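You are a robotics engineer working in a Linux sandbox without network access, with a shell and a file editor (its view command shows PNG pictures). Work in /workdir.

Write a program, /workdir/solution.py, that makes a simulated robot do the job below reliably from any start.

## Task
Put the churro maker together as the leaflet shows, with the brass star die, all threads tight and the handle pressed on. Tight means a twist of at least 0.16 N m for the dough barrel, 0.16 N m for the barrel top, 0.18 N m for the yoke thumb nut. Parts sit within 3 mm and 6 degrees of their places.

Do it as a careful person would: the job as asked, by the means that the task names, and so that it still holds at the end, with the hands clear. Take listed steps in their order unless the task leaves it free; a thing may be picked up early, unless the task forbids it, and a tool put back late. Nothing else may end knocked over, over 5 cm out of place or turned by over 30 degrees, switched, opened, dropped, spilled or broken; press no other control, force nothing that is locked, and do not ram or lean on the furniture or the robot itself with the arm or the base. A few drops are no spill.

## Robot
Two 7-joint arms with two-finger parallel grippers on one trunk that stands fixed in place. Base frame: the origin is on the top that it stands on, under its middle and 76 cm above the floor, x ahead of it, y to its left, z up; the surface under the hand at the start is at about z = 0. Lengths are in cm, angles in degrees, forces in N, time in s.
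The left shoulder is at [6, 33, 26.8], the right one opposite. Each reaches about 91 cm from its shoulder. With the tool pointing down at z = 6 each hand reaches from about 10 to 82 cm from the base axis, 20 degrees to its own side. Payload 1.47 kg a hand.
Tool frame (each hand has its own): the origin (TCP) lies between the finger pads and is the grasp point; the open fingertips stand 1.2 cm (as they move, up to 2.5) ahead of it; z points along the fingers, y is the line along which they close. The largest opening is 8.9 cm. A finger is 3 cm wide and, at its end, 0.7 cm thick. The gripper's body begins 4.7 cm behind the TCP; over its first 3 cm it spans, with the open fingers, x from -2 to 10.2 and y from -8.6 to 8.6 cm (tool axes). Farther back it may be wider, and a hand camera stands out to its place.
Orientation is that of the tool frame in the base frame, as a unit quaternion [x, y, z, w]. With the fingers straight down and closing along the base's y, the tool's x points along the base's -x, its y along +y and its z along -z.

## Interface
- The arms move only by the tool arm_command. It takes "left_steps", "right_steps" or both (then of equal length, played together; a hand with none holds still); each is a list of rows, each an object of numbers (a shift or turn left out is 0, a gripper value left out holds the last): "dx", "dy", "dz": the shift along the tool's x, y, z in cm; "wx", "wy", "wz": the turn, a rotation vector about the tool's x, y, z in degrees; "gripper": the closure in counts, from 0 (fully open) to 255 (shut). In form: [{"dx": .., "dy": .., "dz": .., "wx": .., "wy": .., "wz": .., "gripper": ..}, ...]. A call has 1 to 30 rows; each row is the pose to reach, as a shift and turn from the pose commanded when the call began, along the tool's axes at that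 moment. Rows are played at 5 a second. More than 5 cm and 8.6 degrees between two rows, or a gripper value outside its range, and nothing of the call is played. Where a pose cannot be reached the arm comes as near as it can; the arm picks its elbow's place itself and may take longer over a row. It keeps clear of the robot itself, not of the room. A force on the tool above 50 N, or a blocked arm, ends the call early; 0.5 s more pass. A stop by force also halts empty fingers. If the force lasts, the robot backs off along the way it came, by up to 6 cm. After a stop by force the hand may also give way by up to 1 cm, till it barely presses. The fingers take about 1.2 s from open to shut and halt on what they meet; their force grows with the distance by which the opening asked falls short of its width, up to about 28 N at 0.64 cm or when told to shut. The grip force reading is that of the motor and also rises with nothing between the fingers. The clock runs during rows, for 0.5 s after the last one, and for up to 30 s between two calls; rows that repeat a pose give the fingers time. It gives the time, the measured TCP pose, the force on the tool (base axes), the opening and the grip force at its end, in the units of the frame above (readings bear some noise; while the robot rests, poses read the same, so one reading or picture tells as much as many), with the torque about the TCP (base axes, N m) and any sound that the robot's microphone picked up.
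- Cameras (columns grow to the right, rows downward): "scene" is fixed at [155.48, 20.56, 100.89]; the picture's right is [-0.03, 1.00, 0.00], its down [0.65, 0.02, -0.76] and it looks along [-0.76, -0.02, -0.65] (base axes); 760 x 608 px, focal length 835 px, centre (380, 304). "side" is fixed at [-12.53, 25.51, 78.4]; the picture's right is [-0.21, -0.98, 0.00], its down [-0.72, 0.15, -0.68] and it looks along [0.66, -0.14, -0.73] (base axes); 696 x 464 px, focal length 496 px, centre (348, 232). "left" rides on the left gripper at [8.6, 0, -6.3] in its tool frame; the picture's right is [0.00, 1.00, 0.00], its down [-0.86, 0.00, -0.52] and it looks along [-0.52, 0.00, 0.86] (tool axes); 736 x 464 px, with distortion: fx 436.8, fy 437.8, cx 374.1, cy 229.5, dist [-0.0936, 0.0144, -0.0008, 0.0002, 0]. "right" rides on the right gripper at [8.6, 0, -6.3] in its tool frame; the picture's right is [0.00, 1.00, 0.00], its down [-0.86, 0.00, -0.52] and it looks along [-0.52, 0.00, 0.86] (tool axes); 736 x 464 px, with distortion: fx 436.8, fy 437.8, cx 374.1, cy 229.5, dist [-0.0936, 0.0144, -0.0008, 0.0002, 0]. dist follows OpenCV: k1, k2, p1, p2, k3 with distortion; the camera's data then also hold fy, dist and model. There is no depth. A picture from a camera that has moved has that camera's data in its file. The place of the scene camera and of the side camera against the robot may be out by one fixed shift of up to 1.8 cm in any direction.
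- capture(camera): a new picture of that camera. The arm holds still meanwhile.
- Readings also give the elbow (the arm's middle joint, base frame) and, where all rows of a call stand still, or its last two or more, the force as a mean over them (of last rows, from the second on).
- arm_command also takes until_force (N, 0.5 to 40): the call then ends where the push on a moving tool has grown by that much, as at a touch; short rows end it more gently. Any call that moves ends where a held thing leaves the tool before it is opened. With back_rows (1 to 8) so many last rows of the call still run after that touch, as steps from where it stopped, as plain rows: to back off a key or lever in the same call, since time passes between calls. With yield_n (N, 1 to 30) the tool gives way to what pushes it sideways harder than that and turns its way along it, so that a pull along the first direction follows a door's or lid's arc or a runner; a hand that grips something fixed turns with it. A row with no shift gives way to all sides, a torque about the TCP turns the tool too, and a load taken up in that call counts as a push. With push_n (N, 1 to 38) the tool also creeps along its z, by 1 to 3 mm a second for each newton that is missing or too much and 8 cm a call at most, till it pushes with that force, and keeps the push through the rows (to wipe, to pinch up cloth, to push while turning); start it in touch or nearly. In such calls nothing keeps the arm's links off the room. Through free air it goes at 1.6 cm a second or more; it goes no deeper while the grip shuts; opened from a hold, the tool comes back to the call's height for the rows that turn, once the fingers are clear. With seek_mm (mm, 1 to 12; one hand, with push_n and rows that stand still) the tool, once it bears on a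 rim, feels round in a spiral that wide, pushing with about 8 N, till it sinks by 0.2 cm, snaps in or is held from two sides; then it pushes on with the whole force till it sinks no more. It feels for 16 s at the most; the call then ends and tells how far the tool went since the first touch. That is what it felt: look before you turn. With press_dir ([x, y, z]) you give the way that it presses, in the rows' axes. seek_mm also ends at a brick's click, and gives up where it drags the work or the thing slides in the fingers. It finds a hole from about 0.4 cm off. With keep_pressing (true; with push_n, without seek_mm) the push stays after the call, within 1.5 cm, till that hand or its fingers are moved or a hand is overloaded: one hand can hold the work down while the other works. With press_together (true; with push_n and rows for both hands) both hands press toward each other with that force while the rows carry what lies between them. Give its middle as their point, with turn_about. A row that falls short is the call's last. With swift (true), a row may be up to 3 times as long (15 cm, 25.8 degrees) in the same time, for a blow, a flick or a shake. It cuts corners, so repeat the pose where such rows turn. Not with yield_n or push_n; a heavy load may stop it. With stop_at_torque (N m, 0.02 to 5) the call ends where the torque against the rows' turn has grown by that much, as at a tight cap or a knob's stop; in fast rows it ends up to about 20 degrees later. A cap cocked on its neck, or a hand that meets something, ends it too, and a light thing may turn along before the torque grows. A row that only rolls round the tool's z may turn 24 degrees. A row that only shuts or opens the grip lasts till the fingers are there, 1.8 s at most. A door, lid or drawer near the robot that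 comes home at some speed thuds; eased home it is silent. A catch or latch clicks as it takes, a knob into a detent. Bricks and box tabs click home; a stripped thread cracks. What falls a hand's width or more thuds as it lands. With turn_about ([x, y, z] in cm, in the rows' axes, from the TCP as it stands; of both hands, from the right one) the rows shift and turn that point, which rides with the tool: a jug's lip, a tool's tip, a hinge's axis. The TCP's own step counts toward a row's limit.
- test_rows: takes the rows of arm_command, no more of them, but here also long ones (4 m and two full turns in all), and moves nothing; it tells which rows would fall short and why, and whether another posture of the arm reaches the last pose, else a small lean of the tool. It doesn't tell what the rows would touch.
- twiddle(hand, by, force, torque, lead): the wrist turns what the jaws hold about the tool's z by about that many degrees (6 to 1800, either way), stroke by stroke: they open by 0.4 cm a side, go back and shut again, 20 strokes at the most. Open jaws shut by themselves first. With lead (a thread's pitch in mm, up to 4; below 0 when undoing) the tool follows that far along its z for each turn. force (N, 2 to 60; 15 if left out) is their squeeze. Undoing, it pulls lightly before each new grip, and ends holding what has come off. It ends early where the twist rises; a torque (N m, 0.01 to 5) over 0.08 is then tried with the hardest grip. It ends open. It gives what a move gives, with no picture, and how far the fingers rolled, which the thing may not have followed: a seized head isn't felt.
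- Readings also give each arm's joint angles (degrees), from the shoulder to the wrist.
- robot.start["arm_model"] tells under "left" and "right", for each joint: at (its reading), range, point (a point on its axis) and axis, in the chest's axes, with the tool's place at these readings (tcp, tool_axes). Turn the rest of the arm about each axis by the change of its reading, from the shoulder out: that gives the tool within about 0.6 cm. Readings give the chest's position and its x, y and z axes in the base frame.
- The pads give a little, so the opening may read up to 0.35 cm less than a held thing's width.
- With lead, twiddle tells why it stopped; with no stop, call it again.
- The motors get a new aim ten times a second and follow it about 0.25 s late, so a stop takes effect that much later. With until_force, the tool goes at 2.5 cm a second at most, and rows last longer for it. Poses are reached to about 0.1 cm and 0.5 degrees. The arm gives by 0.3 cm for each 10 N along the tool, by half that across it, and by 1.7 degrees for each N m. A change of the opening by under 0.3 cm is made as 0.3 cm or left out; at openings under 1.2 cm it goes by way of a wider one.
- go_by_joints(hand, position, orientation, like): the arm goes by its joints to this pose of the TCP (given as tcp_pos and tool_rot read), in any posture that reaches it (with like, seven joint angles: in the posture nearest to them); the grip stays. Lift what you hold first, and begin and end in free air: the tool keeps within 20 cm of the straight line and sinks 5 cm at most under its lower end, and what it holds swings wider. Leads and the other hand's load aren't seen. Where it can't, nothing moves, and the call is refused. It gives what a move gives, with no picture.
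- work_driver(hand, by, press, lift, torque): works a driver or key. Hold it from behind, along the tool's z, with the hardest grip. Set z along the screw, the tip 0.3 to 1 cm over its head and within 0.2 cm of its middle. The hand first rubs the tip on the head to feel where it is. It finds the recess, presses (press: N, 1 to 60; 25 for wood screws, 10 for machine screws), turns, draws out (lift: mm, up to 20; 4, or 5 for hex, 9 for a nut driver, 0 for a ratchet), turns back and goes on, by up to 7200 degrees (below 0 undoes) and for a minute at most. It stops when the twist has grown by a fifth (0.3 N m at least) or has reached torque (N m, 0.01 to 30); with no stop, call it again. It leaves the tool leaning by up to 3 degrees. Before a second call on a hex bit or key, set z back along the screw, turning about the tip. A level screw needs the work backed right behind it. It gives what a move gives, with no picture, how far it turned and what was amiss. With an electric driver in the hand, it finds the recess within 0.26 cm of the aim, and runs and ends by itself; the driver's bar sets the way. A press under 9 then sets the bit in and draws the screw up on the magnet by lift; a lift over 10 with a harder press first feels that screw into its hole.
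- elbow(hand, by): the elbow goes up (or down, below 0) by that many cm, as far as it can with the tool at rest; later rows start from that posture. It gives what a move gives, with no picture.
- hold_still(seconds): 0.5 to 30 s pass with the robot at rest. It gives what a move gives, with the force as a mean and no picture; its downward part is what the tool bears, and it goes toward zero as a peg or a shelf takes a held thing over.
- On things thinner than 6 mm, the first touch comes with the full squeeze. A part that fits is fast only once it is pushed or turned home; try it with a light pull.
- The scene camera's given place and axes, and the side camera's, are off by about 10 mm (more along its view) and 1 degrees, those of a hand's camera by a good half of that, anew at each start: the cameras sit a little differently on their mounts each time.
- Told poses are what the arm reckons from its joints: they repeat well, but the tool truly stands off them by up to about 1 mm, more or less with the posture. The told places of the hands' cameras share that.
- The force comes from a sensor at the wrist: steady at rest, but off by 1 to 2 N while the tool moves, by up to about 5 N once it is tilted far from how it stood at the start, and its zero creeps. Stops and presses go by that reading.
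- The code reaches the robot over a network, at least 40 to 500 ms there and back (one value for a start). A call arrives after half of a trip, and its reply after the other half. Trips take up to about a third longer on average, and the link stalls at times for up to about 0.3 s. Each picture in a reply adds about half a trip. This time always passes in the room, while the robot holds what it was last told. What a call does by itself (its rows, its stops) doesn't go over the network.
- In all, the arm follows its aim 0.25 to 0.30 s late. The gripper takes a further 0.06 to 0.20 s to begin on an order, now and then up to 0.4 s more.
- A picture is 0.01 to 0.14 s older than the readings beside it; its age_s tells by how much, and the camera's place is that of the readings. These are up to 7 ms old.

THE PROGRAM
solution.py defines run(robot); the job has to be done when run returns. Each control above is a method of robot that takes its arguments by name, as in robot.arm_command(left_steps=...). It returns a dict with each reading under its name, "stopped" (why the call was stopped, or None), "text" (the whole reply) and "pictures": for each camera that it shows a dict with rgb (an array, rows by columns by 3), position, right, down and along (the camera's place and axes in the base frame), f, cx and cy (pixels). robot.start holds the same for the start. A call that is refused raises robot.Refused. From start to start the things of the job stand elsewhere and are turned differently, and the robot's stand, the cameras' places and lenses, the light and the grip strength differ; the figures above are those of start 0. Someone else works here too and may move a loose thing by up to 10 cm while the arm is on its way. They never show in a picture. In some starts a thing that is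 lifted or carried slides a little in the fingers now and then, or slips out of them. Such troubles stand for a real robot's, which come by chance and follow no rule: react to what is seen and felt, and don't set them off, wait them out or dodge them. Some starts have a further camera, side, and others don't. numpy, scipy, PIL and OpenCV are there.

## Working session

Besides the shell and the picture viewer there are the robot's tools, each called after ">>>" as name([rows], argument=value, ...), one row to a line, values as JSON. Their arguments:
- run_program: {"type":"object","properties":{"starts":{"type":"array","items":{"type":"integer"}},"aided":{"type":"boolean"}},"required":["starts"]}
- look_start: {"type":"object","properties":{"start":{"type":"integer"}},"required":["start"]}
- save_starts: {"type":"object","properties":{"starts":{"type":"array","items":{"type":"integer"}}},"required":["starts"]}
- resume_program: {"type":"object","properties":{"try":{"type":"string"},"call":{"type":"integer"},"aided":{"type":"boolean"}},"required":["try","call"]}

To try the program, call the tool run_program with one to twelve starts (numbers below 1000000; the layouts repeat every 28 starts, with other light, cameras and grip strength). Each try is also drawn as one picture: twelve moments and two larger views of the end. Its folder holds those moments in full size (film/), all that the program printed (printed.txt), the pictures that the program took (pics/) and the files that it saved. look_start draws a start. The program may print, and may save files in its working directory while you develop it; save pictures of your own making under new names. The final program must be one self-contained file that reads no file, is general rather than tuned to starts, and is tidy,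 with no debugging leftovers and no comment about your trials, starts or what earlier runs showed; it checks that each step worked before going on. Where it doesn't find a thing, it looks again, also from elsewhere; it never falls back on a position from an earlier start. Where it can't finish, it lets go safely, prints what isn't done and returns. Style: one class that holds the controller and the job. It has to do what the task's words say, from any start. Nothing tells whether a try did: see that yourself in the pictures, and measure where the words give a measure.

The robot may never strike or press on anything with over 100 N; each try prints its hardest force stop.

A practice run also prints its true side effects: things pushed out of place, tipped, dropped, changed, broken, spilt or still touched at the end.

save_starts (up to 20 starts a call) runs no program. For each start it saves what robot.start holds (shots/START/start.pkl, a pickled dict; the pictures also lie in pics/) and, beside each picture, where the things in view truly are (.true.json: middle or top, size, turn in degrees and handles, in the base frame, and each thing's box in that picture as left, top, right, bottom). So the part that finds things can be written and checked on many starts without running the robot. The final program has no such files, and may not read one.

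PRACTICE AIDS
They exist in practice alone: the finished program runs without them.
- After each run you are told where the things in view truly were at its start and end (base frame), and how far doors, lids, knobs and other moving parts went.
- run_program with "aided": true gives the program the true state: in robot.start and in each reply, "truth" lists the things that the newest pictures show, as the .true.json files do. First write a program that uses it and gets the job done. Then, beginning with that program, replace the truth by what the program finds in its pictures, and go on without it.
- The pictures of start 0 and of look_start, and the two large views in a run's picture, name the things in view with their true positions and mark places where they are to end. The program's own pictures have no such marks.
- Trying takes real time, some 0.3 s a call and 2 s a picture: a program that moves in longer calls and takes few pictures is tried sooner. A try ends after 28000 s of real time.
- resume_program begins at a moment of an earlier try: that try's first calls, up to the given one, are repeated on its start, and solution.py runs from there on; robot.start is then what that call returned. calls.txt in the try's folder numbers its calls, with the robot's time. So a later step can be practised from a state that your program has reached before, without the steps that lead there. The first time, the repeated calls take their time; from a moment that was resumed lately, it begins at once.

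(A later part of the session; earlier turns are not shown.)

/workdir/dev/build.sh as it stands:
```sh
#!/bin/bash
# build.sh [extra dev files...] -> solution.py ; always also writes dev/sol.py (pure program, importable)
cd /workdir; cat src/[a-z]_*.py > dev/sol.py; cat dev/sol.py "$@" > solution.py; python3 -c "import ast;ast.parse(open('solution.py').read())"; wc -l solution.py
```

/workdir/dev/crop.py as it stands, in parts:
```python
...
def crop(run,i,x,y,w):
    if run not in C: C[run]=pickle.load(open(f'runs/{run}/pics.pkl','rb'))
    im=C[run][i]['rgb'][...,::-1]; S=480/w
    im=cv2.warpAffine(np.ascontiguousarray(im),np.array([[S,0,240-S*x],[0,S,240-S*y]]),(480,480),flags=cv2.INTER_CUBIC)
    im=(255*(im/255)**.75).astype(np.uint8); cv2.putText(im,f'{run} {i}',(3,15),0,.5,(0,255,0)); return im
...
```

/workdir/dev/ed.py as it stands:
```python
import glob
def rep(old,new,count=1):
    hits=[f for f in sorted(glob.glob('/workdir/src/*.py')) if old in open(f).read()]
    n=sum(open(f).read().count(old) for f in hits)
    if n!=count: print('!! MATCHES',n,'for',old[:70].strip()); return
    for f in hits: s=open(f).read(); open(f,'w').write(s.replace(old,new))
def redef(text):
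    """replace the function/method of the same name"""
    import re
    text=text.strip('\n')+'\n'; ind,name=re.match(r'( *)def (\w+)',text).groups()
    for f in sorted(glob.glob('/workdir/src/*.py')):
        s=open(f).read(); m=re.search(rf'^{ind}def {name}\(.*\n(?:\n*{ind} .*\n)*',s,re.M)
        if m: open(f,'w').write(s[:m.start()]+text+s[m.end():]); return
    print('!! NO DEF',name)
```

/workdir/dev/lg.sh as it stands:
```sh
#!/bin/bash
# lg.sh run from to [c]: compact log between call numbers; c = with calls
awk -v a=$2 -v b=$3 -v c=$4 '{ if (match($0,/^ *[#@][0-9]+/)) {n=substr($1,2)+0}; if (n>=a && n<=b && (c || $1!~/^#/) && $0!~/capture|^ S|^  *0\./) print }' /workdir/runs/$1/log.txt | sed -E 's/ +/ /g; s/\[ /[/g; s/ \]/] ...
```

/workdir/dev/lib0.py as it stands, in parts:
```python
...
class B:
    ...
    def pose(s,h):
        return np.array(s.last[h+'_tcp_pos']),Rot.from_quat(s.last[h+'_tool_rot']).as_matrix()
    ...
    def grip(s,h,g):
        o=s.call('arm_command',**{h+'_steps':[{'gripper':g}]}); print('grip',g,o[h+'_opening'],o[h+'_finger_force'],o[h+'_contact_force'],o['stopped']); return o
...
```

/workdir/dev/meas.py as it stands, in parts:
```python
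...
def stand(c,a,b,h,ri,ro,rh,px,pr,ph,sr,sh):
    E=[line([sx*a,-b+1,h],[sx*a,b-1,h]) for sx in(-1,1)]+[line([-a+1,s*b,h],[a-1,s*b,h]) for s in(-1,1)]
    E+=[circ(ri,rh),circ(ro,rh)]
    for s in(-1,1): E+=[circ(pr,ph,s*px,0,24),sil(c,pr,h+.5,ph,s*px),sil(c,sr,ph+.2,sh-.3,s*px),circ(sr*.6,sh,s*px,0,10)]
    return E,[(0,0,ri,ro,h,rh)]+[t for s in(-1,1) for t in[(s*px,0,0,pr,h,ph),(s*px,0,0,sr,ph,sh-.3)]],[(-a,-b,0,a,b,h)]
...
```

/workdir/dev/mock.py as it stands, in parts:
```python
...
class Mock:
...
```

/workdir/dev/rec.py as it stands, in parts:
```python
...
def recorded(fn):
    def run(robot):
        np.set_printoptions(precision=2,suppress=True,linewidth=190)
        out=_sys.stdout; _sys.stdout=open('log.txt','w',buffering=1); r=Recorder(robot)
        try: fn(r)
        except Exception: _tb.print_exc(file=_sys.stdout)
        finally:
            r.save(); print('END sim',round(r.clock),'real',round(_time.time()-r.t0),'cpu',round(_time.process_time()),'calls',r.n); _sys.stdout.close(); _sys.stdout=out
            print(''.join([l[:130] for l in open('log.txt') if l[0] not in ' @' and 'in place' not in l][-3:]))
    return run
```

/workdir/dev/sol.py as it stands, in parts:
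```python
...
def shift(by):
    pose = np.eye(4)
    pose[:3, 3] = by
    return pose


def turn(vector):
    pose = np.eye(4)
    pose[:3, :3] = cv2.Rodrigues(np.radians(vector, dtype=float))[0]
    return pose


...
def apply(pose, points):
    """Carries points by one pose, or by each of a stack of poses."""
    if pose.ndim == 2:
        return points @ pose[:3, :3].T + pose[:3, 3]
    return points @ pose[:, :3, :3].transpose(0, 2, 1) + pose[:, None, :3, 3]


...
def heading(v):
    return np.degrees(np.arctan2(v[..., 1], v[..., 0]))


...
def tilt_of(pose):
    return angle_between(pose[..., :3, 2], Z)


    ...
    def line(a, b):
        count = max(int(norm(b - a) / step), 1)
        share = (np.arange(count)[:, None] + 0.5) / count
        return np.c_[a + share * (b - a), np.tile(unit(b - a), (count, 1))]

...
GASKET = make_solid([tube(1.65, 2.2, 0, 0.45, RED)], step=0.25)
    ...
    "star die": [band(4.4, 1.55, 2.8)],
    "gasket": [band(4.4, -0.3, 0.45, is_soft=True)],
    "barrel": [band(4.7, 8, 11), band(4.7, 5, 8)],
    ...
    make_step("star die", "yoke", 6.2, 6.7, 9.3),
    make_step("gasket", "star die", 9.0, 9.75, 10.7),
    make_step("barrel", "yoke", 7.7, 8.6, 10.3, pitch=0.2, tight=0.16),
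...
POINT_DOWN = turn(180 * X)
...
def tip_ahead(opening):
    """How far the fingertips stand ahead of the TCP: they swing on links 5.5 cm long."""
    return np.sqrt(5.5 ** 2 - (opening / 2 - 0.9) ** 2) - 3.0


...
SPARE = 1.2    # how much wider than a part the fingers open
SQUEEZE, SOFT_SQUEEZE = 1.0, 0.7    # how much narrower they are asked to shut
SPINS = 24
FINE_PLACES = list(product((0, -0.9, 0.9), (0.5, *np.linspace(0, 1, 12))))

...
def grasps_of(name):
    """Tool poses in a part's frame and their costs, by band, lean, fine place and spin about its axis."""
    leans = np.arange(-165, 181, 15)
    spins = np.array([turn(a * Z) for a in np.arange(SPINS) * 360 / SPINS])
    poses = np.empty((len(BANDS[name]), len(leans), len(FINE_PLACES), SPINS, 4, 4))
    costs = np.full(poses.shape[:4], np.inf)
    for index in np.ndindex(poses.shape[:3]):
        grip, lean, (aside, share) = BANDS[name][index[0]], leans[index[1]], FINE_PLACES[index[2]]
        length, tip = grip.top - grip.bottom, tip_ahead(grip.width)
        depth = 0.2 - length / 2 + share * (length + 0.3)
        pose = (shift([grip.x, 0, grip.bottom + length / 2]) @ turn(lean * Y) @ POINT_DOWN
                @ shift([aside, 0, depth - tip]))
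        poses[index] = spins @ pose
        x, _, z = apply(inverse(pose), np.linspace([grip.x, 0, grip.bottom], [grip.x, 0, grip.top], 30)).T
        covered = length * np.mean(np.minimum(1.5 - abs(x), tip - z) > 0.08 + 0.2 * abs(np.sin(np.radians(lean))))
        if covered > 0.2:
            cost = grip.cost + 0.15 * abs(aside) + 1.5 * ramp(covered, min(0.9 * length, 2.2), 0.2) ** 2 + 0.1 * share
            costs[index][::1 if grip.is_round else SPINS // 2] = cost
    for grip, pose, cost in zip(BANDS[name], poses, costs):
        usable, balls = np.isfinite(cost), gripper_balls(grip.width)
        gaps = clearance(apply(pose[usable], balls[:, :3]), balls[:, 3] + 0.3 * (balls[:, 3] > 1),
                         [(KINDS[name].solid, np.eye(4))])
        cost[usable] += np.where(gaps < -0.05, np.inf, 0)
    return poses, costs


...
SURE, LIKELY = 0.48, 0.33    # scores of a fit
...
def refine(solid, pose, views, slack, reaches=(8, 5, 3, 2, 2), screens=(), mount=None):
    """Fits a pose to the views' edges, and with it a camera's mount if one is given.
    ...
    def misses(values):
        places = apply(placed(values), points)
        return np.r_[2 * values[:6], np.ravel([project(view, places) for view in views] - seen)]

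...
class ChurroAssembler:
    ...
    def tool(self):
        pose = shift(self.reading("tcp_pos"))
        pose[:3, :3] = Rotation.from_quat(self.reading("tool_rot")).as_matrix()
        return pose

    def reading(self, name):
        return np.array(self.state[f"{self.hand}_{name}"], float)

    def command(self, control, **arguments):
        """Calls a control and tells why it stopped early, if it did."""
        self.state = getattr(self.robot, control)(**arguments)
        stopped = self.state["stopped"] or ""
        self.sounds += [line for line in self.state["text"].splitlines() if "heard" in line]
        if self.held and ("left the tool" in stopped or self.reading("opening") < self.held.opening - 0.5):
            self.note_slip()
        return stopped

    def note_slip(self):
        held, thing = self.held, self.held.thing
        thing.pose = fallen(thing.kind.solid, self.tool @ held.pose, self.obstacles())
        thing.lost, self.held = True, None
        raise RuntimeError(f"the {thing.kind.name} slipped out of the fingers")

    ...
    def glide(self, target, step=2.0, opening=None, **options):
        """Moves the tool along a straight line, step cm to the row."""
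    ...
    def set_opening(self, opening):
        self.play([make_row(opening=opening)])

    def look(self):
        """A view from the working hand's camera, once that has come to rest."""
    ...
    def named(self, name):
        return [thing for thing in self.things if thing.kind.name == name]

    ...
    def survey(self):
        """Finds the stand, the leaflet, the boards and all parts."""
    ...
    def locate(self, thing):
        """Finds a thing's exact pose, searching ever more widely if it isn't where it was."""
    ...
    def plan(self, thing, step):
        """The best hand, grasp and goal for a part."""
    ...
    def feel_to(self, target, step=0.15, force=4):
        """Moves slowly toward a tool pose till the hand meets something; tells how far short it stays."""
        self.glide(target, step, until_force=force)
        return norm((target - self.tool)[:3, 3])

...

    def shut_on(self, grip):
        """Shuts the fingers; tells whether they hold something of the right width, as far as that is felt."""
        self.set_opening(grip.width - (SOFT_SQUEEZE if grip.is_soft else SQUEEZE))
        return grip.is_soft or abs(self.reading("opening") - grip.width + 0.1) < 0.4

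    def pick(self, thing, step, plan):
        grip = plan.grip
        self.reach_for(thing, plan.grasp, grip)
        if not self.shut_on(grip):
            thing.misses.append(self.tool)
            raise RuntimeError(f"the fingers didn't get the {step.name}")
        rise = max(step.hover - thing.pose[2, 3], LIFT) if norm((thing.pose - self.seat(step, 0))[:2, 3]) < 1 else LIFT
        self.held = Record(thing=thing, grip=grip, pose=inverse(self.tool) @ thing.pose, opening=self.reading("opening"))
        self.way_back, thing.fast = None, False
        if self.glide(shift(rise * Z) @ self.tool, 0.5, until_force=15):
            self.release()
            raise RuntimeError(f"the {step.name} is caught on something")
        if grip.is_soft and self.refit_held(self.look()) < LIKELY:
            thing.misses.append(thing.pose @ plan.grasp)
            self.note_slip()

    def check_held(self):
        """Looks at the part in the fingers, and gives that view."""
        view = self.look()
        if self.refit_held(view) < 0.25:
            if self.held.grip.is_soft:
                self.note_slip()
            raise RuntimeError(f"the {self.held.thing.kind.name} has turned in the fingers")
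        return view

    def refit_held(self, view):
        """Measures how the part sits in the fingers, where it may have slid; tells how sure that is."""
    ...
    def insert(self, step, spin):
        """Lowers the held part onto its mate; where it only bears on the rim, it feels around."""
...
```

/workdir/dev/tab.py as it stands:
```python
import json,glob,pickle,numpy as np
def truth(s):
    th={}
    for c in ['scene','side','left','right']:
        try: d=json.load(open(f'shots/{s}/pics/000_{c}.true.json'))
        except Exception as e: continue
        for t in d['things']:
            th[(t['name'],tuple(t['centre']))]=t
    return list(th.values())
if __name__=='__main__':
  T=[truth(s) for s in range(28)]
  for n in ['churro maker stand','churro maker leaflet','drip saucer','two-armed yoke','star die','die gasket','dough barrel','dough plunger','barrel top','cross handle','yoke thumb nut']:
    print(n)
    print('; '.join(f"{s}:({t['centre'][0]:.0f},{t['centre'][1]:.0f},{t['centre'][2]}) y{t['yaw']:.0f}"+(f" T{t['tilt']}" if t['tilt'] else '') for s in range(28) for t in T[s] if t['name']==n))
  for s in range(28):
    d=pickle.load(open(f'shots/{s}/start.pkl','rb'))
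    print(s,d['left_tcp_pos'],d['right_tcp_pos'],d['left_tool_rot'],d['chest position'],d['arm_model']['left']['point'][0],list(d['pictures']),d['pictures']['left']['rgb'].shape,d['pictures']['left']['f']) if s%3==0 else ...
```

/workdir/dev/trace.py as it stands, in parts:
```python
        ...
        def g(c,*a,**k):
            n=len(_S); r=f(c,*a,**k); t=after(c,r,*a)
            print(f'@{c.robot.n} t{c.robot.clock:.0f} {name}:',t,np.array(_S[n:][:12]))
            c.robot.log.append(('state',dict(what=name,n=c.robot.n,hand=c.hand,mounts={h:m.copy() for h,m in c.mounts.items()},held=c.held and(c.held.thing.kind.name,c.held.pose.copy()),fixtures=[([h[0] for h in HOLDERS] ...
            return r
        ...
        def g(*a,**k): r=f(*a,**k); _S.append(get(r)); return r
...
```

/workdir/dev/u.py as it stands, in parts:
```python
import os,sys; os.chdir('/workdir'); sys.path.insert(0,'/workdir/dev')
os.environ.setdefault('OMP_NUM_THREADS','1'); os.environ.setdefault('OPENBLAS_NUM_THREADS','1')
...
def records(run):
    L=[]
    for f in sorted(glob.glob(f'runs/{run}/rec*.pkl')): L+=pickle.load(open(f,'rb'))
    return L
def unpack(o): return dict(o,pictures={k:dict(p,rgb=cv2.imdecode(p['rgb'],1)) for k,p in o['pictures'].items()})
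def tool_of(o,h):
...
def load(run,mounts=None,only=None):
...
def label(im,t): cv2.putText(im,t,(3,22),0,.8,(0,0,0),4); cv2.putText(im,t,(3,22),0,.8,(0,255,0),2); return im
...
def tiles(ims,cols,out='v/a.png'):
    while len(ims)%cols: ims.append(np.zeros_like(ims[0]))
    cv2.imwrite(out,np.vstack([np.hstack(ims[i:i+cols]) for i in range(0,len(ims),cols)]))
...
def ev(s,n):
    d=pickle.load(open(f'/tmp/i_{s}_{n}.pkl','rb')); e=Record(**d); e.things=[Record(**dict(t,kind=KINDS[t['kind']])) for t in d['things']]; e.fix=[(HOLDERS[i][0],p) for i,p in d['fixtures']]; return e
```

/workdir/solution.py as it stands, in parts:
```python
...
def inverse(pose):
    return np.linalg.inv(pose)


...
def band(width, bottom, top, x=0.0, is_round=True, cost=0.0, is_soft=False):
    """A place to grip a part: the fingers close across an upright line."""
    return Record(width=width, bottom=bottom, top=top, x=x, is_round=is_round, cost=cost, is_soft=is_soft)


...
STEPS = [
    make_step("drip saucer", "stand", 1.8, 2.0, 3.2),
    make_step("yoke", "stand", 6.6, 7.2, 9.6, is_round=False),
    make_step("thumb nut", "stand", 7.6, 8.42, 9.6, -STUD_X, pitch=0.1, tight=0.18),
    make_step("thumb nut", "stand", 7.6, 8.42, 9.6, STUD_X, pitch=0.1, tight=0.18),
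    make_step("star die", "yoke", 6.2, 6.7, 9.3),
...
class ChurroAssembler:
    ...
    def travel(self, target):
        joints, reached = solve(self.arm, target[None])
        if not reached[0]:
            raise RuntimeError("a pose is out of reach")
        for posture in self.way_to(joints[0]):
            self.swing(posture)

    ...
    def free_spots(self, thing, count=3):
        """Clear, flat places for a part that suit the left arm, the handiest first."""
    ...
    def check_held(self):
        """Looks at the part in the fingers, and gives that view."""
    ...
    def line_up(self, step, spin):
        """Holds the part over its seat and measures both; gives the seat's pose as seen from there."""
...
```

>>> resume_program(try="010_start31", call=314, aided=true)

```text
start 31: the program ran to its end; ended at 883 s after 212 calls; force stops 0; side effects: none; picture: runs/011_start31/film.png
truly, at the start (base frame, cm): churro maker stand middle [51.5, 16.0, 4.4], turned 36.0 degrees; drip saucer middle [34.0, 1.1, 1.7], turned 36.0 degrees; two-armed yoke middle [16.0, 7.0, 1.8], turned -138.0 degrees; star die middle [22.2, -15.1, 1.6], turned 131.0 degrees; die gasket middle [25.9, -4.7, 1.9], turned 36.0 degrees; dough plunger middle [74.6, 45.7, 7.3], turned 44.0 degrees; yoke thumb nut middle [52.8, 37.5, 1.1], turned -143.0 degrees; yoke thumb nut middle [71.6, 22.7, 2.0], turned -49.0 degrees; dough barrel middle [62.1, 34.9, 6.4], turned 36.0 degrees; barrel top middle [79.3, 29.4, 2.0], turned 162.0 degrees; cross handle middle [86.4, 22.8, 2.0], turned 33.0 degrees; churro maker leaflet middle [37.4, 45.8, 13.3], turned 33.0 degrees; plain die middle [39.9, -7.0, 2.6], turned 36.0 degrees; churro die board middle [29.4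, -1.0, 1.2], turned 36.0 degrees
truly, at the end (base frame, cm): churro maker stand middle [51.5, 16.0, 4.4], turned 36.0 degrees; drip saucer middle [51.5, 16.0, 2.6], turned 102.0 degrees; two-armed yoke middle [51.5, 16.0, 7.5], turned -143.0 degrees; star die middle [51.6, 16.0, 7.7], turned 107.0 degrees; die gasket middle [25.7, -4.1, 1.9], turned 31.0 degrees; dough plunger middle [74.6, 45.7, 7.3], turned 44.0 degrees; yoke thumb nut middle [46.5, 12.3, 8.7], turned 171.0 degrees; yoke thumb nut middle [56.5, 19.7, 8.7], turned -66.0 degrees; dough barrel middle [62.1, 34.9, 6.4], turned 36.0 degrees; barrel top middle [79.3, 29.4, 2.0], turned 162.0 degrees; cross handle middle [86.4, 22.8, 2.0], turned 33.0 degrees; churro maker leaflet middle [37.4, 45.8, 13.3], turned 33.0 degrees
Trying again: the gasket slipped out of the fingers.
Giving up: the gasket didn't get into its place. Not fitted: gasket, barrel, plunger, barrel top, handle.
END sim 883 real 342 cpu 28 calls 527
```

```bash
cd /workdir && dev/lg.sh 011_start31 322 331 c; dev/lg.sh 011_start31 332 420 c | grep -E "w3|plan" | cut -c1-75 | head -12; cat > dev/pic.py <<'EOF'
from u import *
# pic.py RUN W cols n n n [-c x0,y0,x1,y1]
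a=sys.argv[1:]; crop=None
if '-c' in a: i=a.index('-c'); crop=list(map(int,a[i+1].split(','))); a=a[:i]
run,W,cols,N=a[0],int(a[1]),int(a[2]),list(map(int,a[3:])); n=0; ims=[]
for f in sorted(glob.glob(f'runs/{run}/rec*.pkl')):
    for name,k,o in pickle.load(open(f,'rb')):
        if name=='state': continue
        n+=k.get('n0',0) if name=='start' else 1
        if name=='capture' and N and n>=N[0]:
            N.pop(0); im=np.ascontiguousarray(unpack(o)['pictures'][k['camera']]['rgb'][...,::-1])
            if crop: im=im[crop[1]:crop[3],crop[0]:crop[2]]
            ims.append(label(cv2.resize(im,(W,W*im.shape[0]//im.shape[1]),interpolation=cv2.INTER_CUBIC),str(n)))
    if not N: break
tiles(ims,cols)
EOF
python3 dev/pic.py 011_start31 450 2 330 345 -c 170,150,570,464
```

```text
@322 inspect: gasket at[25.93 -4.72 1.9] tilt.0 err[.03 -.02 .] ttilt0 [.69 .83 .83 .81]
@322 plan: left cost.46 lean0/0 g[-. -. 2.12] seat
 #323 go_ l p[25.95,-4.74,9.3] F[.2,-.3,.0] Tz.01 w8.88/.0 
 #325 arm l p[25.92,-4.66,8.32] F[-.2,-.1,.2] Tz.01 w5.59/.0 
 #326 arm l p[25.94,-4.72,3.79] F[.0,-.3,.4] Tz.0 w5.59/.1 
@326 reach_for: gasket at[25.93 -4.71 1.9] tilt.0 err[.03 -.01 .] ttilt0 [.84]
 #327 arm l p[25.95,-4.73,3.82] F[-.3,-.2,.7] Tz.01 w3.77/1.4 
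 #328 arm l p[25.92,-4.8,6.39] F[-.2,.2,.1] Tz.0 w3.67/.2 
@329 refit_held: [.01 .02 2.12] ax[.11 .11] gasket at[25.91 -4.78 4.47] tilt.2 err[.01 -.08 2.57] ttilt0 [.02]
Trying again: the gasket slipped out of the fingers.
 #330 arm l p[25.92,-4.79,6.36] F[-.1,-.1,.1] Tz.0 w5.88/.0 
@330 recover:
 #331 arm l p[25.92,-4.79,6.36] F[-.2,.1,.0] Tz.0 w8.88/.1 
@337 plan: left cost.57 lean0/0 g[-.87 .23 2.12] seat
 #342 arm l p[25.04,-4.44,3.85] F[-.4,-.6,.4] Tz.01 w3.77/1.2 
 #343 arm l p[25.03,-4.46,6.36] F[-.1,.0,-.1] Tz.0 w3.67/.0 
@352 plan: left cost.57 lean0/0 g[-.64 -.64 2.12] seat
 #357 arm l p[25.21,-5.31,3.84] F[1.1,-1.1,1.2] Tz.01 w3.77/1.8 
 #358 arm l p[25.22,-5.24,6.36] F[.0,.0,-.1] Tz.01 w3.67/.0 
@367 plan: left cost.57 lean0/0 g[-.64 .64 2.12] seat
 #372 arm l p[25.1,-3.96,3.89] F[-.4,.8,3.8] Tz.03 w3.77/2.2 
 #373 arm l p[25.08,-3.93,6.39] F[-.1,-.2,.1] Tz.0 w3.67/.1 
@382 plan: left cost.59 lean0/0 g[. .9 2.21] seat
 #387 arm l p[25.74,-3.66,3.98] F[.9,-.1,1.6] Tz.01 w3.72/.9 
 #388 arm l p[25.72,-3.68,6.41] F[.0,-.2,.2] Tz.0 w3.67/.1 
```

View /workdir/v/a.png

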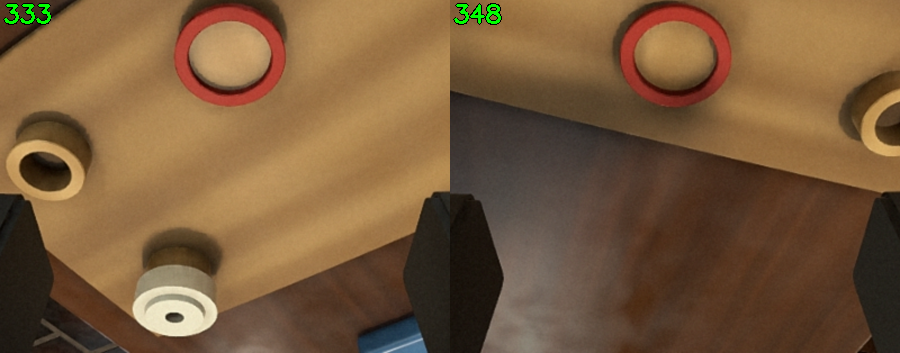

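```bash
cd /workdir && cat > dev/e3.py <<'EOF'
@recorded
def run(robot):
    c=ChurroAssembler(robot); c.survey(); g=c.named('gasket')[0]
    def tr(s): print('X',s,robot.n,c.reading('opening'),c.reading('finger_force'),c.reading('contact_force'),[(t['centre'],t['size']) for t in robot.truth['die gasket']])
    c.locate(g)
    R=np.eye(4); R[:3,:3]=c.tool[:3,:3]; P=g.pose[:3,3]
    at=lambda z,w,y=0:shift(P+(z+tip_ahead(w))*Z)@R@shift(y*Y)
    c.glide(at(1.5,4.4),1,5.6); c.glide(at(-.3,4.4),.3); c.look(); tr('open')
    for w in(4.0,3.6): c.set_opening(w); c.look(); tr(w)
    for z in(0,.4,1.5): c.glide(at(z,4.4),.1); c.look(); tr(z)
    c.glide(at(.1,4.4),.2); c.set_opening(5.6); c.glide(at(2,4.4))
    for wall in(1.0,0.3):
        c.glide(at(2,2.6,1.4),1,2.9); c.feel_to(at(.05,1.0,1.4)); c.look(); tr('wall open')
        c.set_opening(wall); c.look(); tr(wall)
        c.glide(at(2,1.0,1.4),.3); c.look(); tr('up')
        c.feel_to(at(.05,1.0,1.4)); c.set_opening(2.9)
EOF
dev/build.sh dev/rec.py dev/trace.py dev/res.py dev/e3.py
```

```text
1769 solution.py
```

>>> resume_program(try="010_start31", call=314, aided=true)

```text
start 31: the program ran to its end; ended at 586 s after 41 calls; force stops 0; side effects: none; picture: runs/012_start31/film.png
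truly, at the start (base frame, cm): churro maker stand middle [51.5, 16.0, 4.4], turned 36.0 degrees; drip saucer middle [34.0, 1.1, 1.7], turned 36.0 degrees; two-armed yoke middle [16.0, 7.0, 1.8], turned -138.0 degrees; star die middle [22.2, -15.1, 1.6], turned 131.0 degrees; die gasket middle [25.9, -4.7, 1.9], turned 36.0 degrees; dough plunger middle [74.6, 45.7, 7.3], turned 44.0 degrees; yoke thumb nut middle [52.8, 37.5, 1.1], turned -143.0 degrees; yoke thumb nut middle [71.6, 22.7, 2.0], turned -49.0 degrees; dough barrel middle [62.1, 34.9, 6.4], turned 36.0 degrees; barrel top middle [79.3, 29.4, 2.0], turned 162.0 degrees; cross handle middle [86.4, 22.8, 2.0], turned 33.0 degrees; churro maker leaflet middle [37.4, 45.8, 13.3], turned 33.0 degrees; plain die middle [39.9, -7.0, 2.6], turned 36.0 degrees; churro die board middle [29.4, -1.0, 1.2], turned 36.0 degrees
truly, at the end (base frame, cm): churro maker stand middle [51.5, 16.0, 4.4], turned 36.0 degrees; drip saucer middle [51.5, 16.0, 2.6], turned 102.0 degrees; two-armed yoke middle [51.5, 16.0, 7.5], turned -143.0 degrees; star die middle [51.6, 16.0, 7.7], turned 107.0 degrees; die gasket middle [25.7, -4.6, 1.9], turned 40.0 degrees; dough plunger middle [74.6, 45.7, 7.3], turned 44.0 degrees; yoke thumb nut middle [46.5, 12.3, 8.7], turned 171.0 degrees; yoke thumb nut middle [56.5, 19.7, 8.7], turned -66.0 degrees; dough barrel middle [62.1, 34.9, 6.4], turned 36.0 degrees; barrel top middle [79.3, 29.4, 2.0], turned 162.0 degrees; cross handle middle [86.4, 22.8, 2.0], turned 33.0 degrees; churro die board middle [29.5, -1.2, 1.2], turned 36.0 degrees; plain die middle [40.0, -7.2, 2.6], turned 36.0 degrees
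X 0.3 352 0.41 0.1 [-0.8 -1.1  1.8] [([25.8, -4.8, 1.8], [4.4, 4.4, 0.5])]
X up 354 0.41 0.1 [-0.3 -0.1  0.2] [([25.8, -4.7, 1.9], [4.4, 4.4, 0.5])]
END sim 586 real 68 cpu 1 calls 356
```

```bash
cd /workdir && grep ^X runs/012_start31/log.txt | sed 's/ \+/ /g'; python3 dev/pic.py 012_start31 300 4 $(grep ^X runs/012_start31/log.txt | sed 's/wall open/wo/' | awk '{print $3}') -c 220,210,520,464
```

```text
X open 325 5.59 0.0 [ 0. -0.1 0.6] [([25.9, -4.7, 1.9], [4.4, 4.4, 0.5])]
X 4.0 327 4.01 1.0 [-0.1 0. 0.2] [([25.9, -4.7, 1.9], [4.4, 4.4, 0.5])]
X 3.6 329 3.67 15.5 [-0.5 -0.2 0.6] [([25.9, -4.7, 1.9], [4.4, 4.4, 0.5])]
X 0 331 3.67 16.3 [ 0. 0.4 -3.2] [([26.0, -4.7, 2.0], [4.4, 4.4, 0.5])]
X 0.4 333 3.67 16.2 [-0.1 0.3 -3.5] [([25.9, -4.7, 2.5], [4.4, 4.4, 0.5])]
X 1.5 335 3.89 0.8 [ 0. -0.3 0. ] [([26.0, -4.9, 1.9], [4.4, 4.4, 0.5])]
X wall open 341 2.88 0.5 [-0.7 0. 1.1] [([26.0, -4.9, 1.8], [4.4, 4.4, 0.5])]
X 1.0 343 1.01 0.1 [ 0.3 -0.5 1. ] [([26.1, -4.9, 1.8], [4.4, 4.4, 0.5])]
X up 345 1.01 0.0 [-0.1 -0.6 0.2] [([26.0, -4.9, 1.9], [4.4, 4.4, 0.5])]
X wall open 350 2.88 0.1 [0. 0. 1.] [([26.0, -4.7, 1.9], [4.4, 4.4, 0.5])]
X 0.3 352 0.41 0.1 [-0.8 -1.1 1.8] [([25.8, -4.8, 1.8], [4.4, 4.4, 0.5])]
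X up 354 0.41 0.1 [-0.3 -0.1 0.2] [([25.8, -4.7, 1.9], [4.4, 4.4, 0.5])]
```

View /workdir/v/a.png

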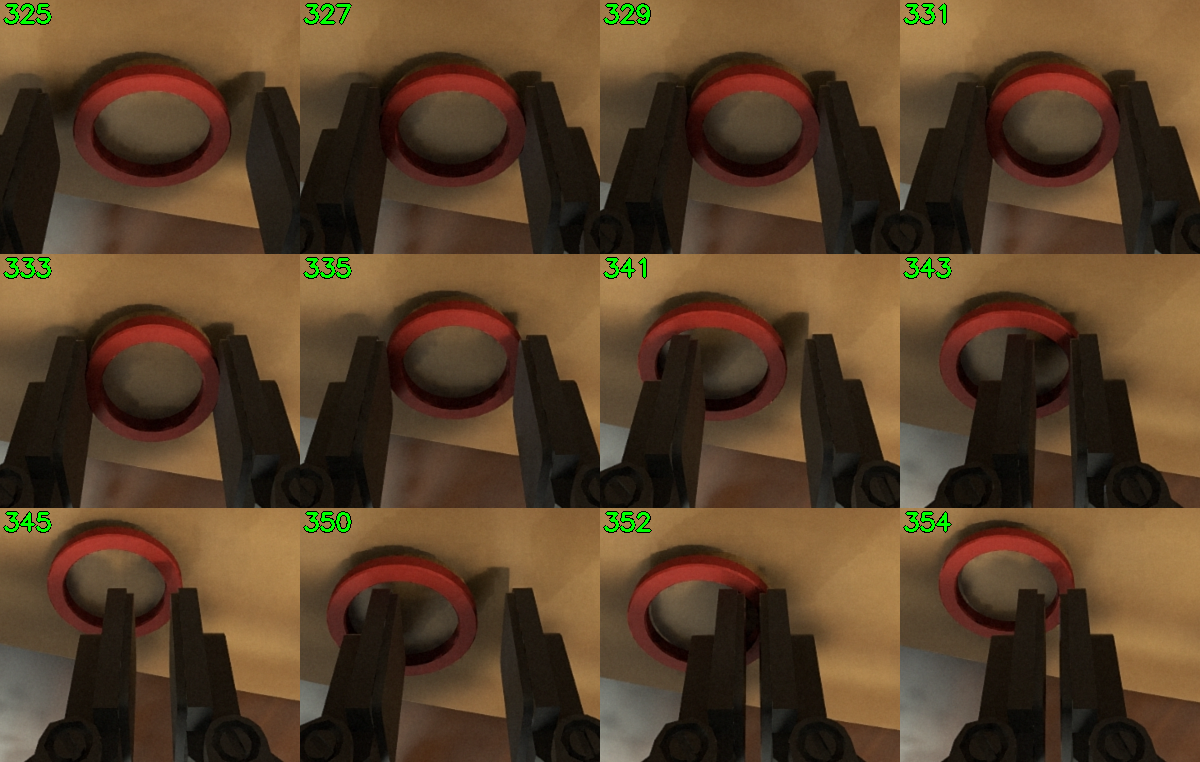

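```bash
cd /workdir && dev/lg.sh 012_start31 334 334 c; cat > dev/e3.py <<'EOF'
@recorded
def run(robot):
    c=ChurroAssembler(robot); c.survey(); g=c.named('gasket')[0]
    def tr():
        v=c.look(); t=robot.truth['die gasket'][0]; p=shift(np.array(t['centre'])-.22*Z); p=refine(GASKET,p,[v],[.05,.05,.1,5,5,1]); o=c.reading('opening')
        return f" | {o}/{c.reading('finger_force')} h{p[2,3]-c.tool[2,3]+tip_ahead(o):.2f} t{t['tilt']}"
    for depth,w,fast in((-.3,4.0,0),(-.58,4.0,0),(-.58,4.2,0),(-.58,4.1,1),(.03,.2,0),(.03,1.0,1),(.03,3.0,0)):
        c.locate(g); R=turn(heading(c.tool[:,0])*Z)@POINT_DOWN; P=g.pose[:3,3]; wall=w<2; y=1.6*wall; wo=2.5 if wall else 5.6
        at=lambda z:shift(P+(z+tip_ahead(w))*Z)@R@shift(y*Y)
        c.glide(at(1.5),1,wo); c.set_opening(wo); c.glide(at(depth),.3); s=f'X {depth} {w} F{c.reading("contact_force")[2]}'
        c.set_opening(w); s+=tr()
        if fast: c.glide(at(2),.5,until_force=15); s+=tr()
        else:
            for z in(.5,2): c.glide(at(depth+z),.15); s+=tr()
        for _ in range(2): c.command('hold_still',seconds=10); s+=tr()
        print(s); c.glide(at(depth+.15 if 'h-' not in s[-12:] else .8),.2); c.set_opening(wo); c.glide(at(2))
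EOF
dev/build.sh dev/rec.py dev/trace.py dev/res.py dev/e3.py
```

```text
 #334 arm l p[25.99,-4.79,4.66] F[.0,-.3,.0] Tz.0 w3.89/.8  row 2 : th
1769 solution.py
```

>>> resume_program(try="010_start31", call=314, aided=true)

```text
start 31: the program ran to its end; ended at 824 s after 151 calls; force stops 0; side effects: cp gasket is still touched; picture: runs/013_start31/film.png
truly, at the start (base frame, cm): churro maker stand middle [51.5, 16.0, 4.4], turned 36.0 degrees; drip saucer middle [34.0, 1.1, 1.7], turned 36.0 degrees; two-armed yoke middle [16.0, 7.0, 1.8], turned -138.0 degrees; star die middle [22.2, -15.1, 1.6], turned 131.0 degrees; die gasket middle [25.9, -4.7, 1.9], turned 36.0 degrees; dough plunger middle [74.6, 45.7, 7.3], turned 44.0 degrees; yoke thumb nut middle [52.8, 37.5, 1.1], turned -143.0 degrees; yoke thumb nut middle [71.6, 22.7, 2.0], turned -49.0 degrees; dough barrel middle [62.1, 34.9, 6.4], turned 36.0 degrees; barrel top middle [79.3, 29.4, 2.0], turned 162.0 degrees; cross handle middle [86.4, 22.8, 2.0], turned 33.0 degrees; churro maker leaflet middle [37.4, 45.8, 13.3], turned 33.0 degrees; plain die middle [39.9, -7.0, 2.6], turned 36.0 degrees; churro die board middle [29.4, -1.0, 1.2], turned 36.0 degrees
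truly, at the end (base frame, cm): churro maker stand middle [51.5, 16.0, 4.4], turned 36.0 degrees; drip saucer middle [51.5, 16.0, 2.6], turned 102.0 degrees; two-armed yoke middle [51.5, 16.0, 7.5], turned -143.0 degrees; star die middle [51.6, 16.0, 7.7], turned 107.0 degrees; die gasket middle [50.5, -22.1, 31.1], turned -58.0 degrees; dough plunger middle [74.6, 45.7, 7.3], turned 44.0 degrees; yoke thumb nut middle [46.5, 12.3, 8.7], turned 171.0 degrees; yoke thumb nut middle [56.5, 19.7, 8.7], turned -66.0 degrees; dough barrel middle [62.1, 34.9, 6.4], turned 36.0 degrees; barrel top middle [79.3, 29.4, 2.0], turned 162.0 degrees; cross handle middle [86.4, 22.8, 2.0], turned 33.0 degrees; plain die middle [39.9, -7.0, 2.6], turned 36.0 degrees; churro die board middle [29.4, -1.0, 1.2], turned 36.0 degrees
Traceback (most recent call last):
LookupError: the gasket isn't found
END sim 824 real 328 cpu 12 calls 466
```

```bash
cd /workdir && grep ^X runs/013_start31/log.txt | head -5; grep -c "left the" runs/013_start31/log.txt
```

```text
X -0.3 4.0 F0.4 | 4.03/0.0 h0.32 t0 | 4.03/0.2 h0.06 t0 | 4.01/0.1 h-1.78 t0 | 4.01/0.0 h-1.76 t0 | 4.01/0.1 h-1.75 t0
X -0.58 4.0 F0.1 | 4.03/0.6 h0.59 t0 | 4.03/0.7 h0.00 t0 | 4.01/0.1 h-1.45 t0 | 4.01/0.0 h-1.43 t0 | 4.01/0.0 h-1.43 t0
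X -0.58 4.2 F0.5 | 4.2/0.9 h0.54 t0 | 4.2/0.7 h0.58 t0 | 4.2/1.2 h0.50 t0 | 4.25/0.6 h0.50 t0 | 4.25/0.1 h0.50 t0
X -0.58 4.1 F-0.1 | 4.13/0.1 h0.53 t0 | 4.13/0.5 h0.59 t0 | 4.13/0.6 h0.59 t0 | 4.13/0.6 h0.59 t0
X 0.03 0.2 F0.9 | 1.37/27.9 h0.06 t0 | 1.37/28.0 h0.05 t1 | 1.37/27.4 h0.02 t1 | 1.37/28.2 h0.03 t1 | 1.37/27.6 h0.03 t1
0
```

```bash
cd /workdir && n=$(grep -B1 "^X 0.03 0.2" runs/013_start31/log.txt | head -1 | sed -E 's/ *#([0-9]+).*/\1/'); dev/lg.sh 013_start31 $((n-12)) $((n+6)) c | grep -v ^X; python3 dev/pic.py 013_start31 520 2 $n $((n+1)) -c 120,200,620,464
```

```text
 #413 arm l p[27.14,-5.77,5.68] F[.0,.1,.4] Tz.0 w2.47/.0 
 #414 arm l p[27.12,-5.74,5.69] F[-.1,-.2,.4] Tz.0 w2.47/.0 
 #415 arm l p[27.16,-5.76,4.15] F[-.2,.0,.9] Tz.0 w2.47/.0 
 #416 arm l p[27.15,-5.75,4.14] F[.1,.0,.4] Tz.0 w1.37/27.9 
 #418 arm l p[27.14,-5.82,4.63] F[.0,-.1,.3] Tz.0 w1.37/28.0 
 #420 arm l p[27.1,-5.77,6.23] F[.0,.0,.3] Tz-.01 w1.37/27.4 
 #422 hol r p[21.01,-58.97,39.92] F[-.8,-.9,.0] Tz-.01 w8.88/.0 
 #424 hol r p[21.0,-58.97,39.92] F[-.8,-.9,.0] Tz.0 w8.88/.1 
 #426 arm l p[27.04,-5.78,4.31] F[.1,.1,.6] Tz.0 w1.37/27.9 
 #427 arm l p[27.04,-5.78,4.31] F[.3,.0,.4] Tz.0 w2.47/.0 
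 #428 arm l p[27.19,-5.71,6.13] F[.0,.0,.4] Tz.0 w2.47/.1 
 #429 arm l p[27.21,-5.73,6.14] F[.3,-.1,.1] Tz.0 w8.83/.1 
 #430 go_ l p[25.76,-4.86,13.16] F[.0,-.4,.4] Tz-.01 w8.83/.1 
```

View /workdir/v/a.png

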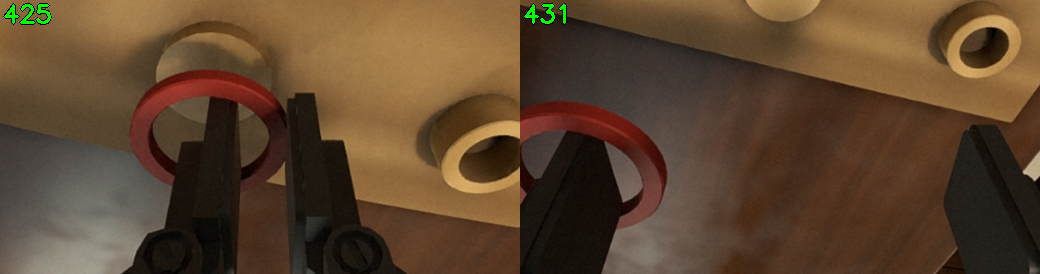

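```bash
cd /workdir && cat > dev/e3.py <<'EOF'
@recorded
def run(robot):
    c=ChurroAssembler(robot); c.survey(); g=c.named('gasket')[0]; die=c.named('star die')[0]
    def tr():
        v=c.look(); t=robot.truth['die gasket'][0]; p=shift(np.array(t['centre'])-.22*Z); p=refine(GASKET,p,[v],[.05,.05,.1,5,5,1]); o=c.reading('opening')
        return f" | {o}/{c.reading('finger_force')} h{p[2,3]-c.tool[2,3]+tip_ahead(o):.2f} t{t['tilt']}"
    def aim(w,y=0,P=None):
        R=turn(heading(c.tool[:,0])*Z)@POINT_DOWN; P=g.pose[:3,3] if P is None else P
        return lambda z:shift(P+(z+tip_ahead(w))*Z)@R@shift(y*Y)
    c.locate(g); at=aim(4.2); c.glide(at(1.5),1,5.6); c.glide(at(-.55),.3); c.set_opening(4.2); c.glide(at(2),.5); s='X carry'+tr()
    for P in (die.pose[:3,3]+4*Z,g.pose[:3,3],die.pose[:3,3]+4*Z,c.free_spots(g)[0]):
        at=aim(4.2,0,P); c.travel(at(9)); c.travel(at(2)); s+=tr(); c.travel(at(12-P[2]))
    print(s); c.travel(at(2)); c.glide(at(.1),.3); c.set_opening(5.6); c.glide(at(3)); g.pose=shift(P)
    for w in(4.3,4.22,4.14):
        c.locate(g); at=aim(w); c.glide(at(1.5),1,5.); c.set_opening(4.9); c.feel_to(at(-.3),.1,2); z=c.tool[2,3]-at(0)[2,3]; c.glide(at(z+.15)); s=f'X flat {w} floor{z:.2f}'
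        c.set_opening(w); s+=f' F{c.reading("contact_force")[2]}'+tr(); c.glide(at(2),.15); s+=tr(); c.travel(at(9)); c.travel(at(2)); s+=tr()
        print(s); c.glide(at(.7),.2); c.set_opening(5.6); c.glide(at(3))
    c.locate(g); at=aim(1.4,1.6); c.glide(at(1.5),1,2.5); c.set_opening(2.5); c.glide(at(.15),.3); c.set_opening(1.25); s='X wall'+tr(); c.glide(at(12)); s+=tr()
    c.held=Record(thing=g,grip=band(1.4,0,.45),pose=inverse(at(.15))@g.pose,opening=1.3); g.lost=False
    seat=c.line_up(STEPS[5],inverse(turn(heading(c.stand.pose[:,0])*Z))@turn(heading(g.pose[:,0])*Z))
    c.travel(shift(10.7*Z)@seat@inverse(c.held.pose)); c.check_held(); A=seat@inverse(c.held.pose); c.glide(shift(10.2*Z)@A); s+=f' stop {8.8+c.feel_to(shift(8.8*Z)@A):.2f}'+tr()
    c.held=None; c.set_opening(2.4); s+=tr(); c.glide(shift(12*Z)@A,.3); s+=tr(); print(s)
EOF
dev/build.sh dev/rec.py dev/trace.py dev/res.py dev/e3.py; sed -i "s/if l\[0\] not in ' @' and 'in place' not in l\]\[-3:\]/if l[0] not in ' @X' and 'in place' not in l][-2:]/" dev/rec.py solution.py
```

```text
1775 solution.py
```

>>> resume_program(try="010_start31", call=314, aided=true)

```text
start 31: the program ran to its end; ended at 698 s after 122 calls; force stops 0; side effects: cp gasket is still touched; picture: runs/014_start31/film.png
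truly, at the start (base frame, cm): churro maker stand middle [51.5, 16.0, 4.4], turned 36.0 degrees; drip saucer middle [34.0, 1.1, 1.7], turned 36.0 degrees; two-armed yoke middle [16.0, 7.0, 1.8], turned -138.0 degrees; star die middle [22.2, -15.1, 1.6], turned 131.0 degrees; die gasket middle [25.9, -4.7, 1.9], turned 36.0 degrees; dough plunger middle [74.6, 45.7, 7.3], turned 44.0 degrees; yoke thumb nut middle [52.8, 37.5, 1.1], turned -143.0 degrees; yoke thumb nut middle [71.6, 22.7, 2.0], turned -49.0 degrees; dough barrel middle [62.1, 34.9, 6.4], turned 36.0 degrees; barrel top middle [79.3, 29.4, 2.0], turned 162.0 degrees; cross handle middle [86.4, 22.8, 2.0], turned 33.0 degrees; churro maker leaflet middle [37.4, 45.8, 13.3], turned 33.0 degrees; plain die middle [39.9, -7.0, 2.6], turned 36.0 degrees; churro die board middle [29.4, -1.0, 1.2], turned 36.0 degrees
truly, at the end (base frame, cm): churro maker stand middle [51.5, 16.0, 4.4], turned 36.0 degrees; drip saucer middle [51.5, 16.0, 2.6], turned 102.0 degrees; two-armed yoke middle [51.5, 16.0, 7.5], turned -143.0 degrees; star die middle [51.5, 16.0, 7.7], turned 106.0 degrees; die gasket middle [51.1, 16.3, 12.2], turned 36.0 degrees; dough plunger middle [74.6, 45.7, 7.3], turned 44.0 degrees; yoke thumb nut middle [46.5, 12.3, 8.7], turned 171.0 degrees; yoke thumb nut middle [56.5, 19.7, 8.7], turned -66.0 degrees; dough barrel middle [62.1, 34.9, 6.4], turned 36.0 degrees; barrel top middle [79.3, 29.4, 2.0], turned 162.0 degrees; cross handle middle [86.4, 22.8, 2.0], turned 33.0 degrees; churro barrel board middle [71.6, 29.4, 0.7], turned 36.0 degrees; plain die middle [39.9, -7.0, 2.6], turned 36.0 degrees; churro die board middle [29.4, -1.0, 1.2], turned 36.0 degrees; churro maker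 leaflet middle [37.4, 45.8, 13.3], turned 33.0 degrees
END sim 698 real 182 cpu 6 calls 437
```

```bash
cd /workdir && grep ^X runs/014_start31/log.txt; dev/lg.sh 014_start31 330 999 | grep -E "refit|line"
```

```text
X carry | 4.25/0.2 h0.52 t0 | 4.25/0.3 h0.55 t0 | 4.2/0.3 h0.49 t0 | 4.2/0.6 h0.49 t0 | 4.25/0.6 h0.47 t0
X flat 4.3 floor-0.10 F0.4 | 4.27/1.1 h-0.10 t0 | 4.25/0.1 h-1.99 t0 | 4.25/0.1 h-1.97 t0
X flat 4.22 floor-0.18 F0.6 | 4.27/1.1 h0.03 t0 | 4.25/0.0 h-1.99 t0 | 4.25/0.2 h-1.91 t0
X flat 4.14 floor-0.11 F0.3 | 4.2/1.7 h0.01 t0 | 4.15/0.1 h-1.99 t0 | 4.15/0.1 h-1.93 t0
X wall | 1.37/4.9 h-0.18 t0 | 1.37/5.1 h-0.11 t1 stop 9.17 | 1.39/4.4 h-0.21 t0 | 2.33/0.0 h-0.18 t3 | 2.35/0.0 h-0.15 t1
@426 refit_held: [. -1.57 2.65] ax[.04 -.01] gasket at[51.53 16.03 10.94] tilt.2 rel[.06 -.06 10.74] err[-.07 .03 .04] ttilt1 [.71]
@428 line_up: seat[51.55 16.04] off[.09 -.03] [.71 .73]
@430 refit_held: [-.05 -1.54 2.64] ax[.09 -.01] gasket at[51.54 16.02 10.83] tilt.2 rel[.04 -.09 10.63] err[-.06 .02 .03] ttilt0 [.7]
```

```bash
cd /workdir && cp -r src /tmp/src_soft
cat > /tmp/p.py <<'EOF'
import sys; sys.path.insert(0,'/workdir/dev'); from ed import *
redef('''
def band(width, bottom, top, x=0.0, is_round=True, cost=0.0, y=0.0, aside=0.9):
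    """A place to grip a part: the fingers close across an upright line, which may lie aside on their pads."""
    return Record(width=width, bottom=bottom, top=top, x=x, y=y, is_round=is_round, cost=cost, aside=aside)
''')
rep("[band(4.4, -0.3, 0.45, is_soft=True)],","[band(0.65, 0, 1.0, y=1.88, aside=1.2)],    # its wall, between the fingertips' corners")
rep("SQUEEZE, SOFT_SQUEEZE = 1.0, 0.7    # how much narrower they are asked to shut\n","")
rep("(0, -0.9, 0.9)","(0, -1, 1)")
rep('''        pose = (shift([grip.x, 0, grip.bottom + length / 2]) @ turn(lean * Y) @ POINT_DOWN
                @ shift([aside, 0, depth - tip]))''','''        line = np.linspace([grip.x, grip.y, grip.bottom], [grip.x, grip.y, grip.top], 30)
        pose = shift(line.mean(0)) @ turn(lean * Y) @ POINT_DOWN @ shift([aside * grip.aside, 0, depth - tip])''')
rep("apply(inverse(pose), np.linspace([grip.x, 0, grip.bottom], [grip.x, 0, grip.top], 30)).T","apply(inverse(pose), line).T")
redef('''
    def shut_on(self, grip):
        """Shuts the fingers, and tells whether they hold something of the right width."""
        self.set_opening(grip.width - 1)
        return abs(self.reading("opening") - grip.width + 0.1) < 0.4
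''')
rep('''        if grip.is_soft and self.refit_held(self.look()) < LIKELY:
            thing.misses.append(thing.pose @ plan.grasp)
            self.note_slip()
''','')
rep('''            if self.held.grip.is_soft:
                self.note_slip()
''','')
rep("self.held.opening - 0.5","self.held.opening - 0.35")
rep('''"star die", 9.0, 9.75, 10.7)''','''"star die", 9.0, 9.6, 10.7)''')
EOF
python3 /tmp/p.py; cat >> dev/u.py <<'EOF'
def ctl(e,s=0):
    from mock import Mock
    r=Mock(s%28); c=ChurroAssembler(r); c.things=e.things; c.stand=e.things[0]; c.fixtures+=e.fix; c.unseen_height=0.; c.hand=e.hand; c.state=e.st; c.mounts=e.mounts; return c
EOF
cat > dev/t.py <<'EOF'
from u import *
e=ev(31,322); c=ctl(e,31); g=c.named('gasket')[0]
G,C=grasps_of('gasket'); print([(l,int(np.isfinite(x[:,0]).sum())) for l,x in zip(range(-165,181,15),C[0]) if 0<=l<=90])
for p in (g.pose,shift(c.free_spots(g)[0])):
    g.pose=p; r=c.plan(g,STEPS[5]); print(r.cost,180-tilt_of(r.grasp),r.goal.is_seat,apply(r.grasp,np.array([[1.5,0,tip_ahead(.65)],[-1.5,0,tip_ahead(.65)]])),apply(inverse(r.grasp),.22*Z))
EOF
python3 dev/t.py
```

```text
[(0, 9), (15, 5), (30, 7), (45, 7), (60, 8), (75, 5), (90, 0)]
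0.7819047563891368 0.00011459665253710227 True [[ 0.96  2.2   0.45]
 [-1.94  1.43  0.45]] [-0.    1.88  2.7 ]
0.7819066720454506 0.00011459665253710227 True [[ 1.5   1.88  0.45]
 [-1.5   1.88  0.45]] [0.   1.88 2.7 ]
```

```bash
cd /workdir && cat > /tmp/p.py <<'EOF'
import sys; sys.path.insert(0,'/workdir/dev'); from ed import *
redef('''
def band(width, bottom, top, x=0.0, is_round=True, cost=0.0, y=0.0, margin=0.2):
    """A place to grip a part: the fingers close across an upright line, a margin inside their pads' edges."""
    return Record(width=width, bottom=bottom, top=top, x=x, y=y, is_round=is_round, cost=cost, margin=margin)
''')
rep("band(0.65, 0, 1.0, y=1.88, aside=1.2)","band(0.65, -0.15, 0.45, y=1.88, margin=0)")
rep("shift([aside * grip.aside, 0, depth - tip])","shift([aside * reach, 0, depth - tip])")
rep("length, tip = grip.top - grip.bottom, tip_ahead(grip.width)","length, tip, reach = grip.top - grip.bottom, tip_ahead(grip.width), 1.4 - 2.5 * grip.margin")
rep('''        covered = length * np.mean(np.minimum(1.5 - abs(x), tip - z) > 0.08 + 0.2 * abs(np.sin(np.radians(lean))))
''','''        margin = grip.margin * (0.4 + abs(np.sin(np.radians(lean))))
        covered = length * np.mean(np.minimum(1.5 - abs(x), tip - z) > margin)
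''')
EOF
python3 /tmp/p.py; python3 dev/t.py;  dev/build.sh dev/rec.py dev/trace.py dev/res.py
```

```text
[(0, 0), (15, 1), (30, 4), (45, 8), (60, 10), (75, 0), (90, 0)]
3.0150762073930055 15.00000000042769 False [[1.68 0.85 0.14]
 [0.23 3.36 0.92]] [1.38 1.88 2.42]
3.1364486975407457 15.00000000042769 False [[ 1.4   1.26  0.14]
 [-0.65  3.31  0.92]] [1.38 1.88 2.42]
1748 solution.py
```

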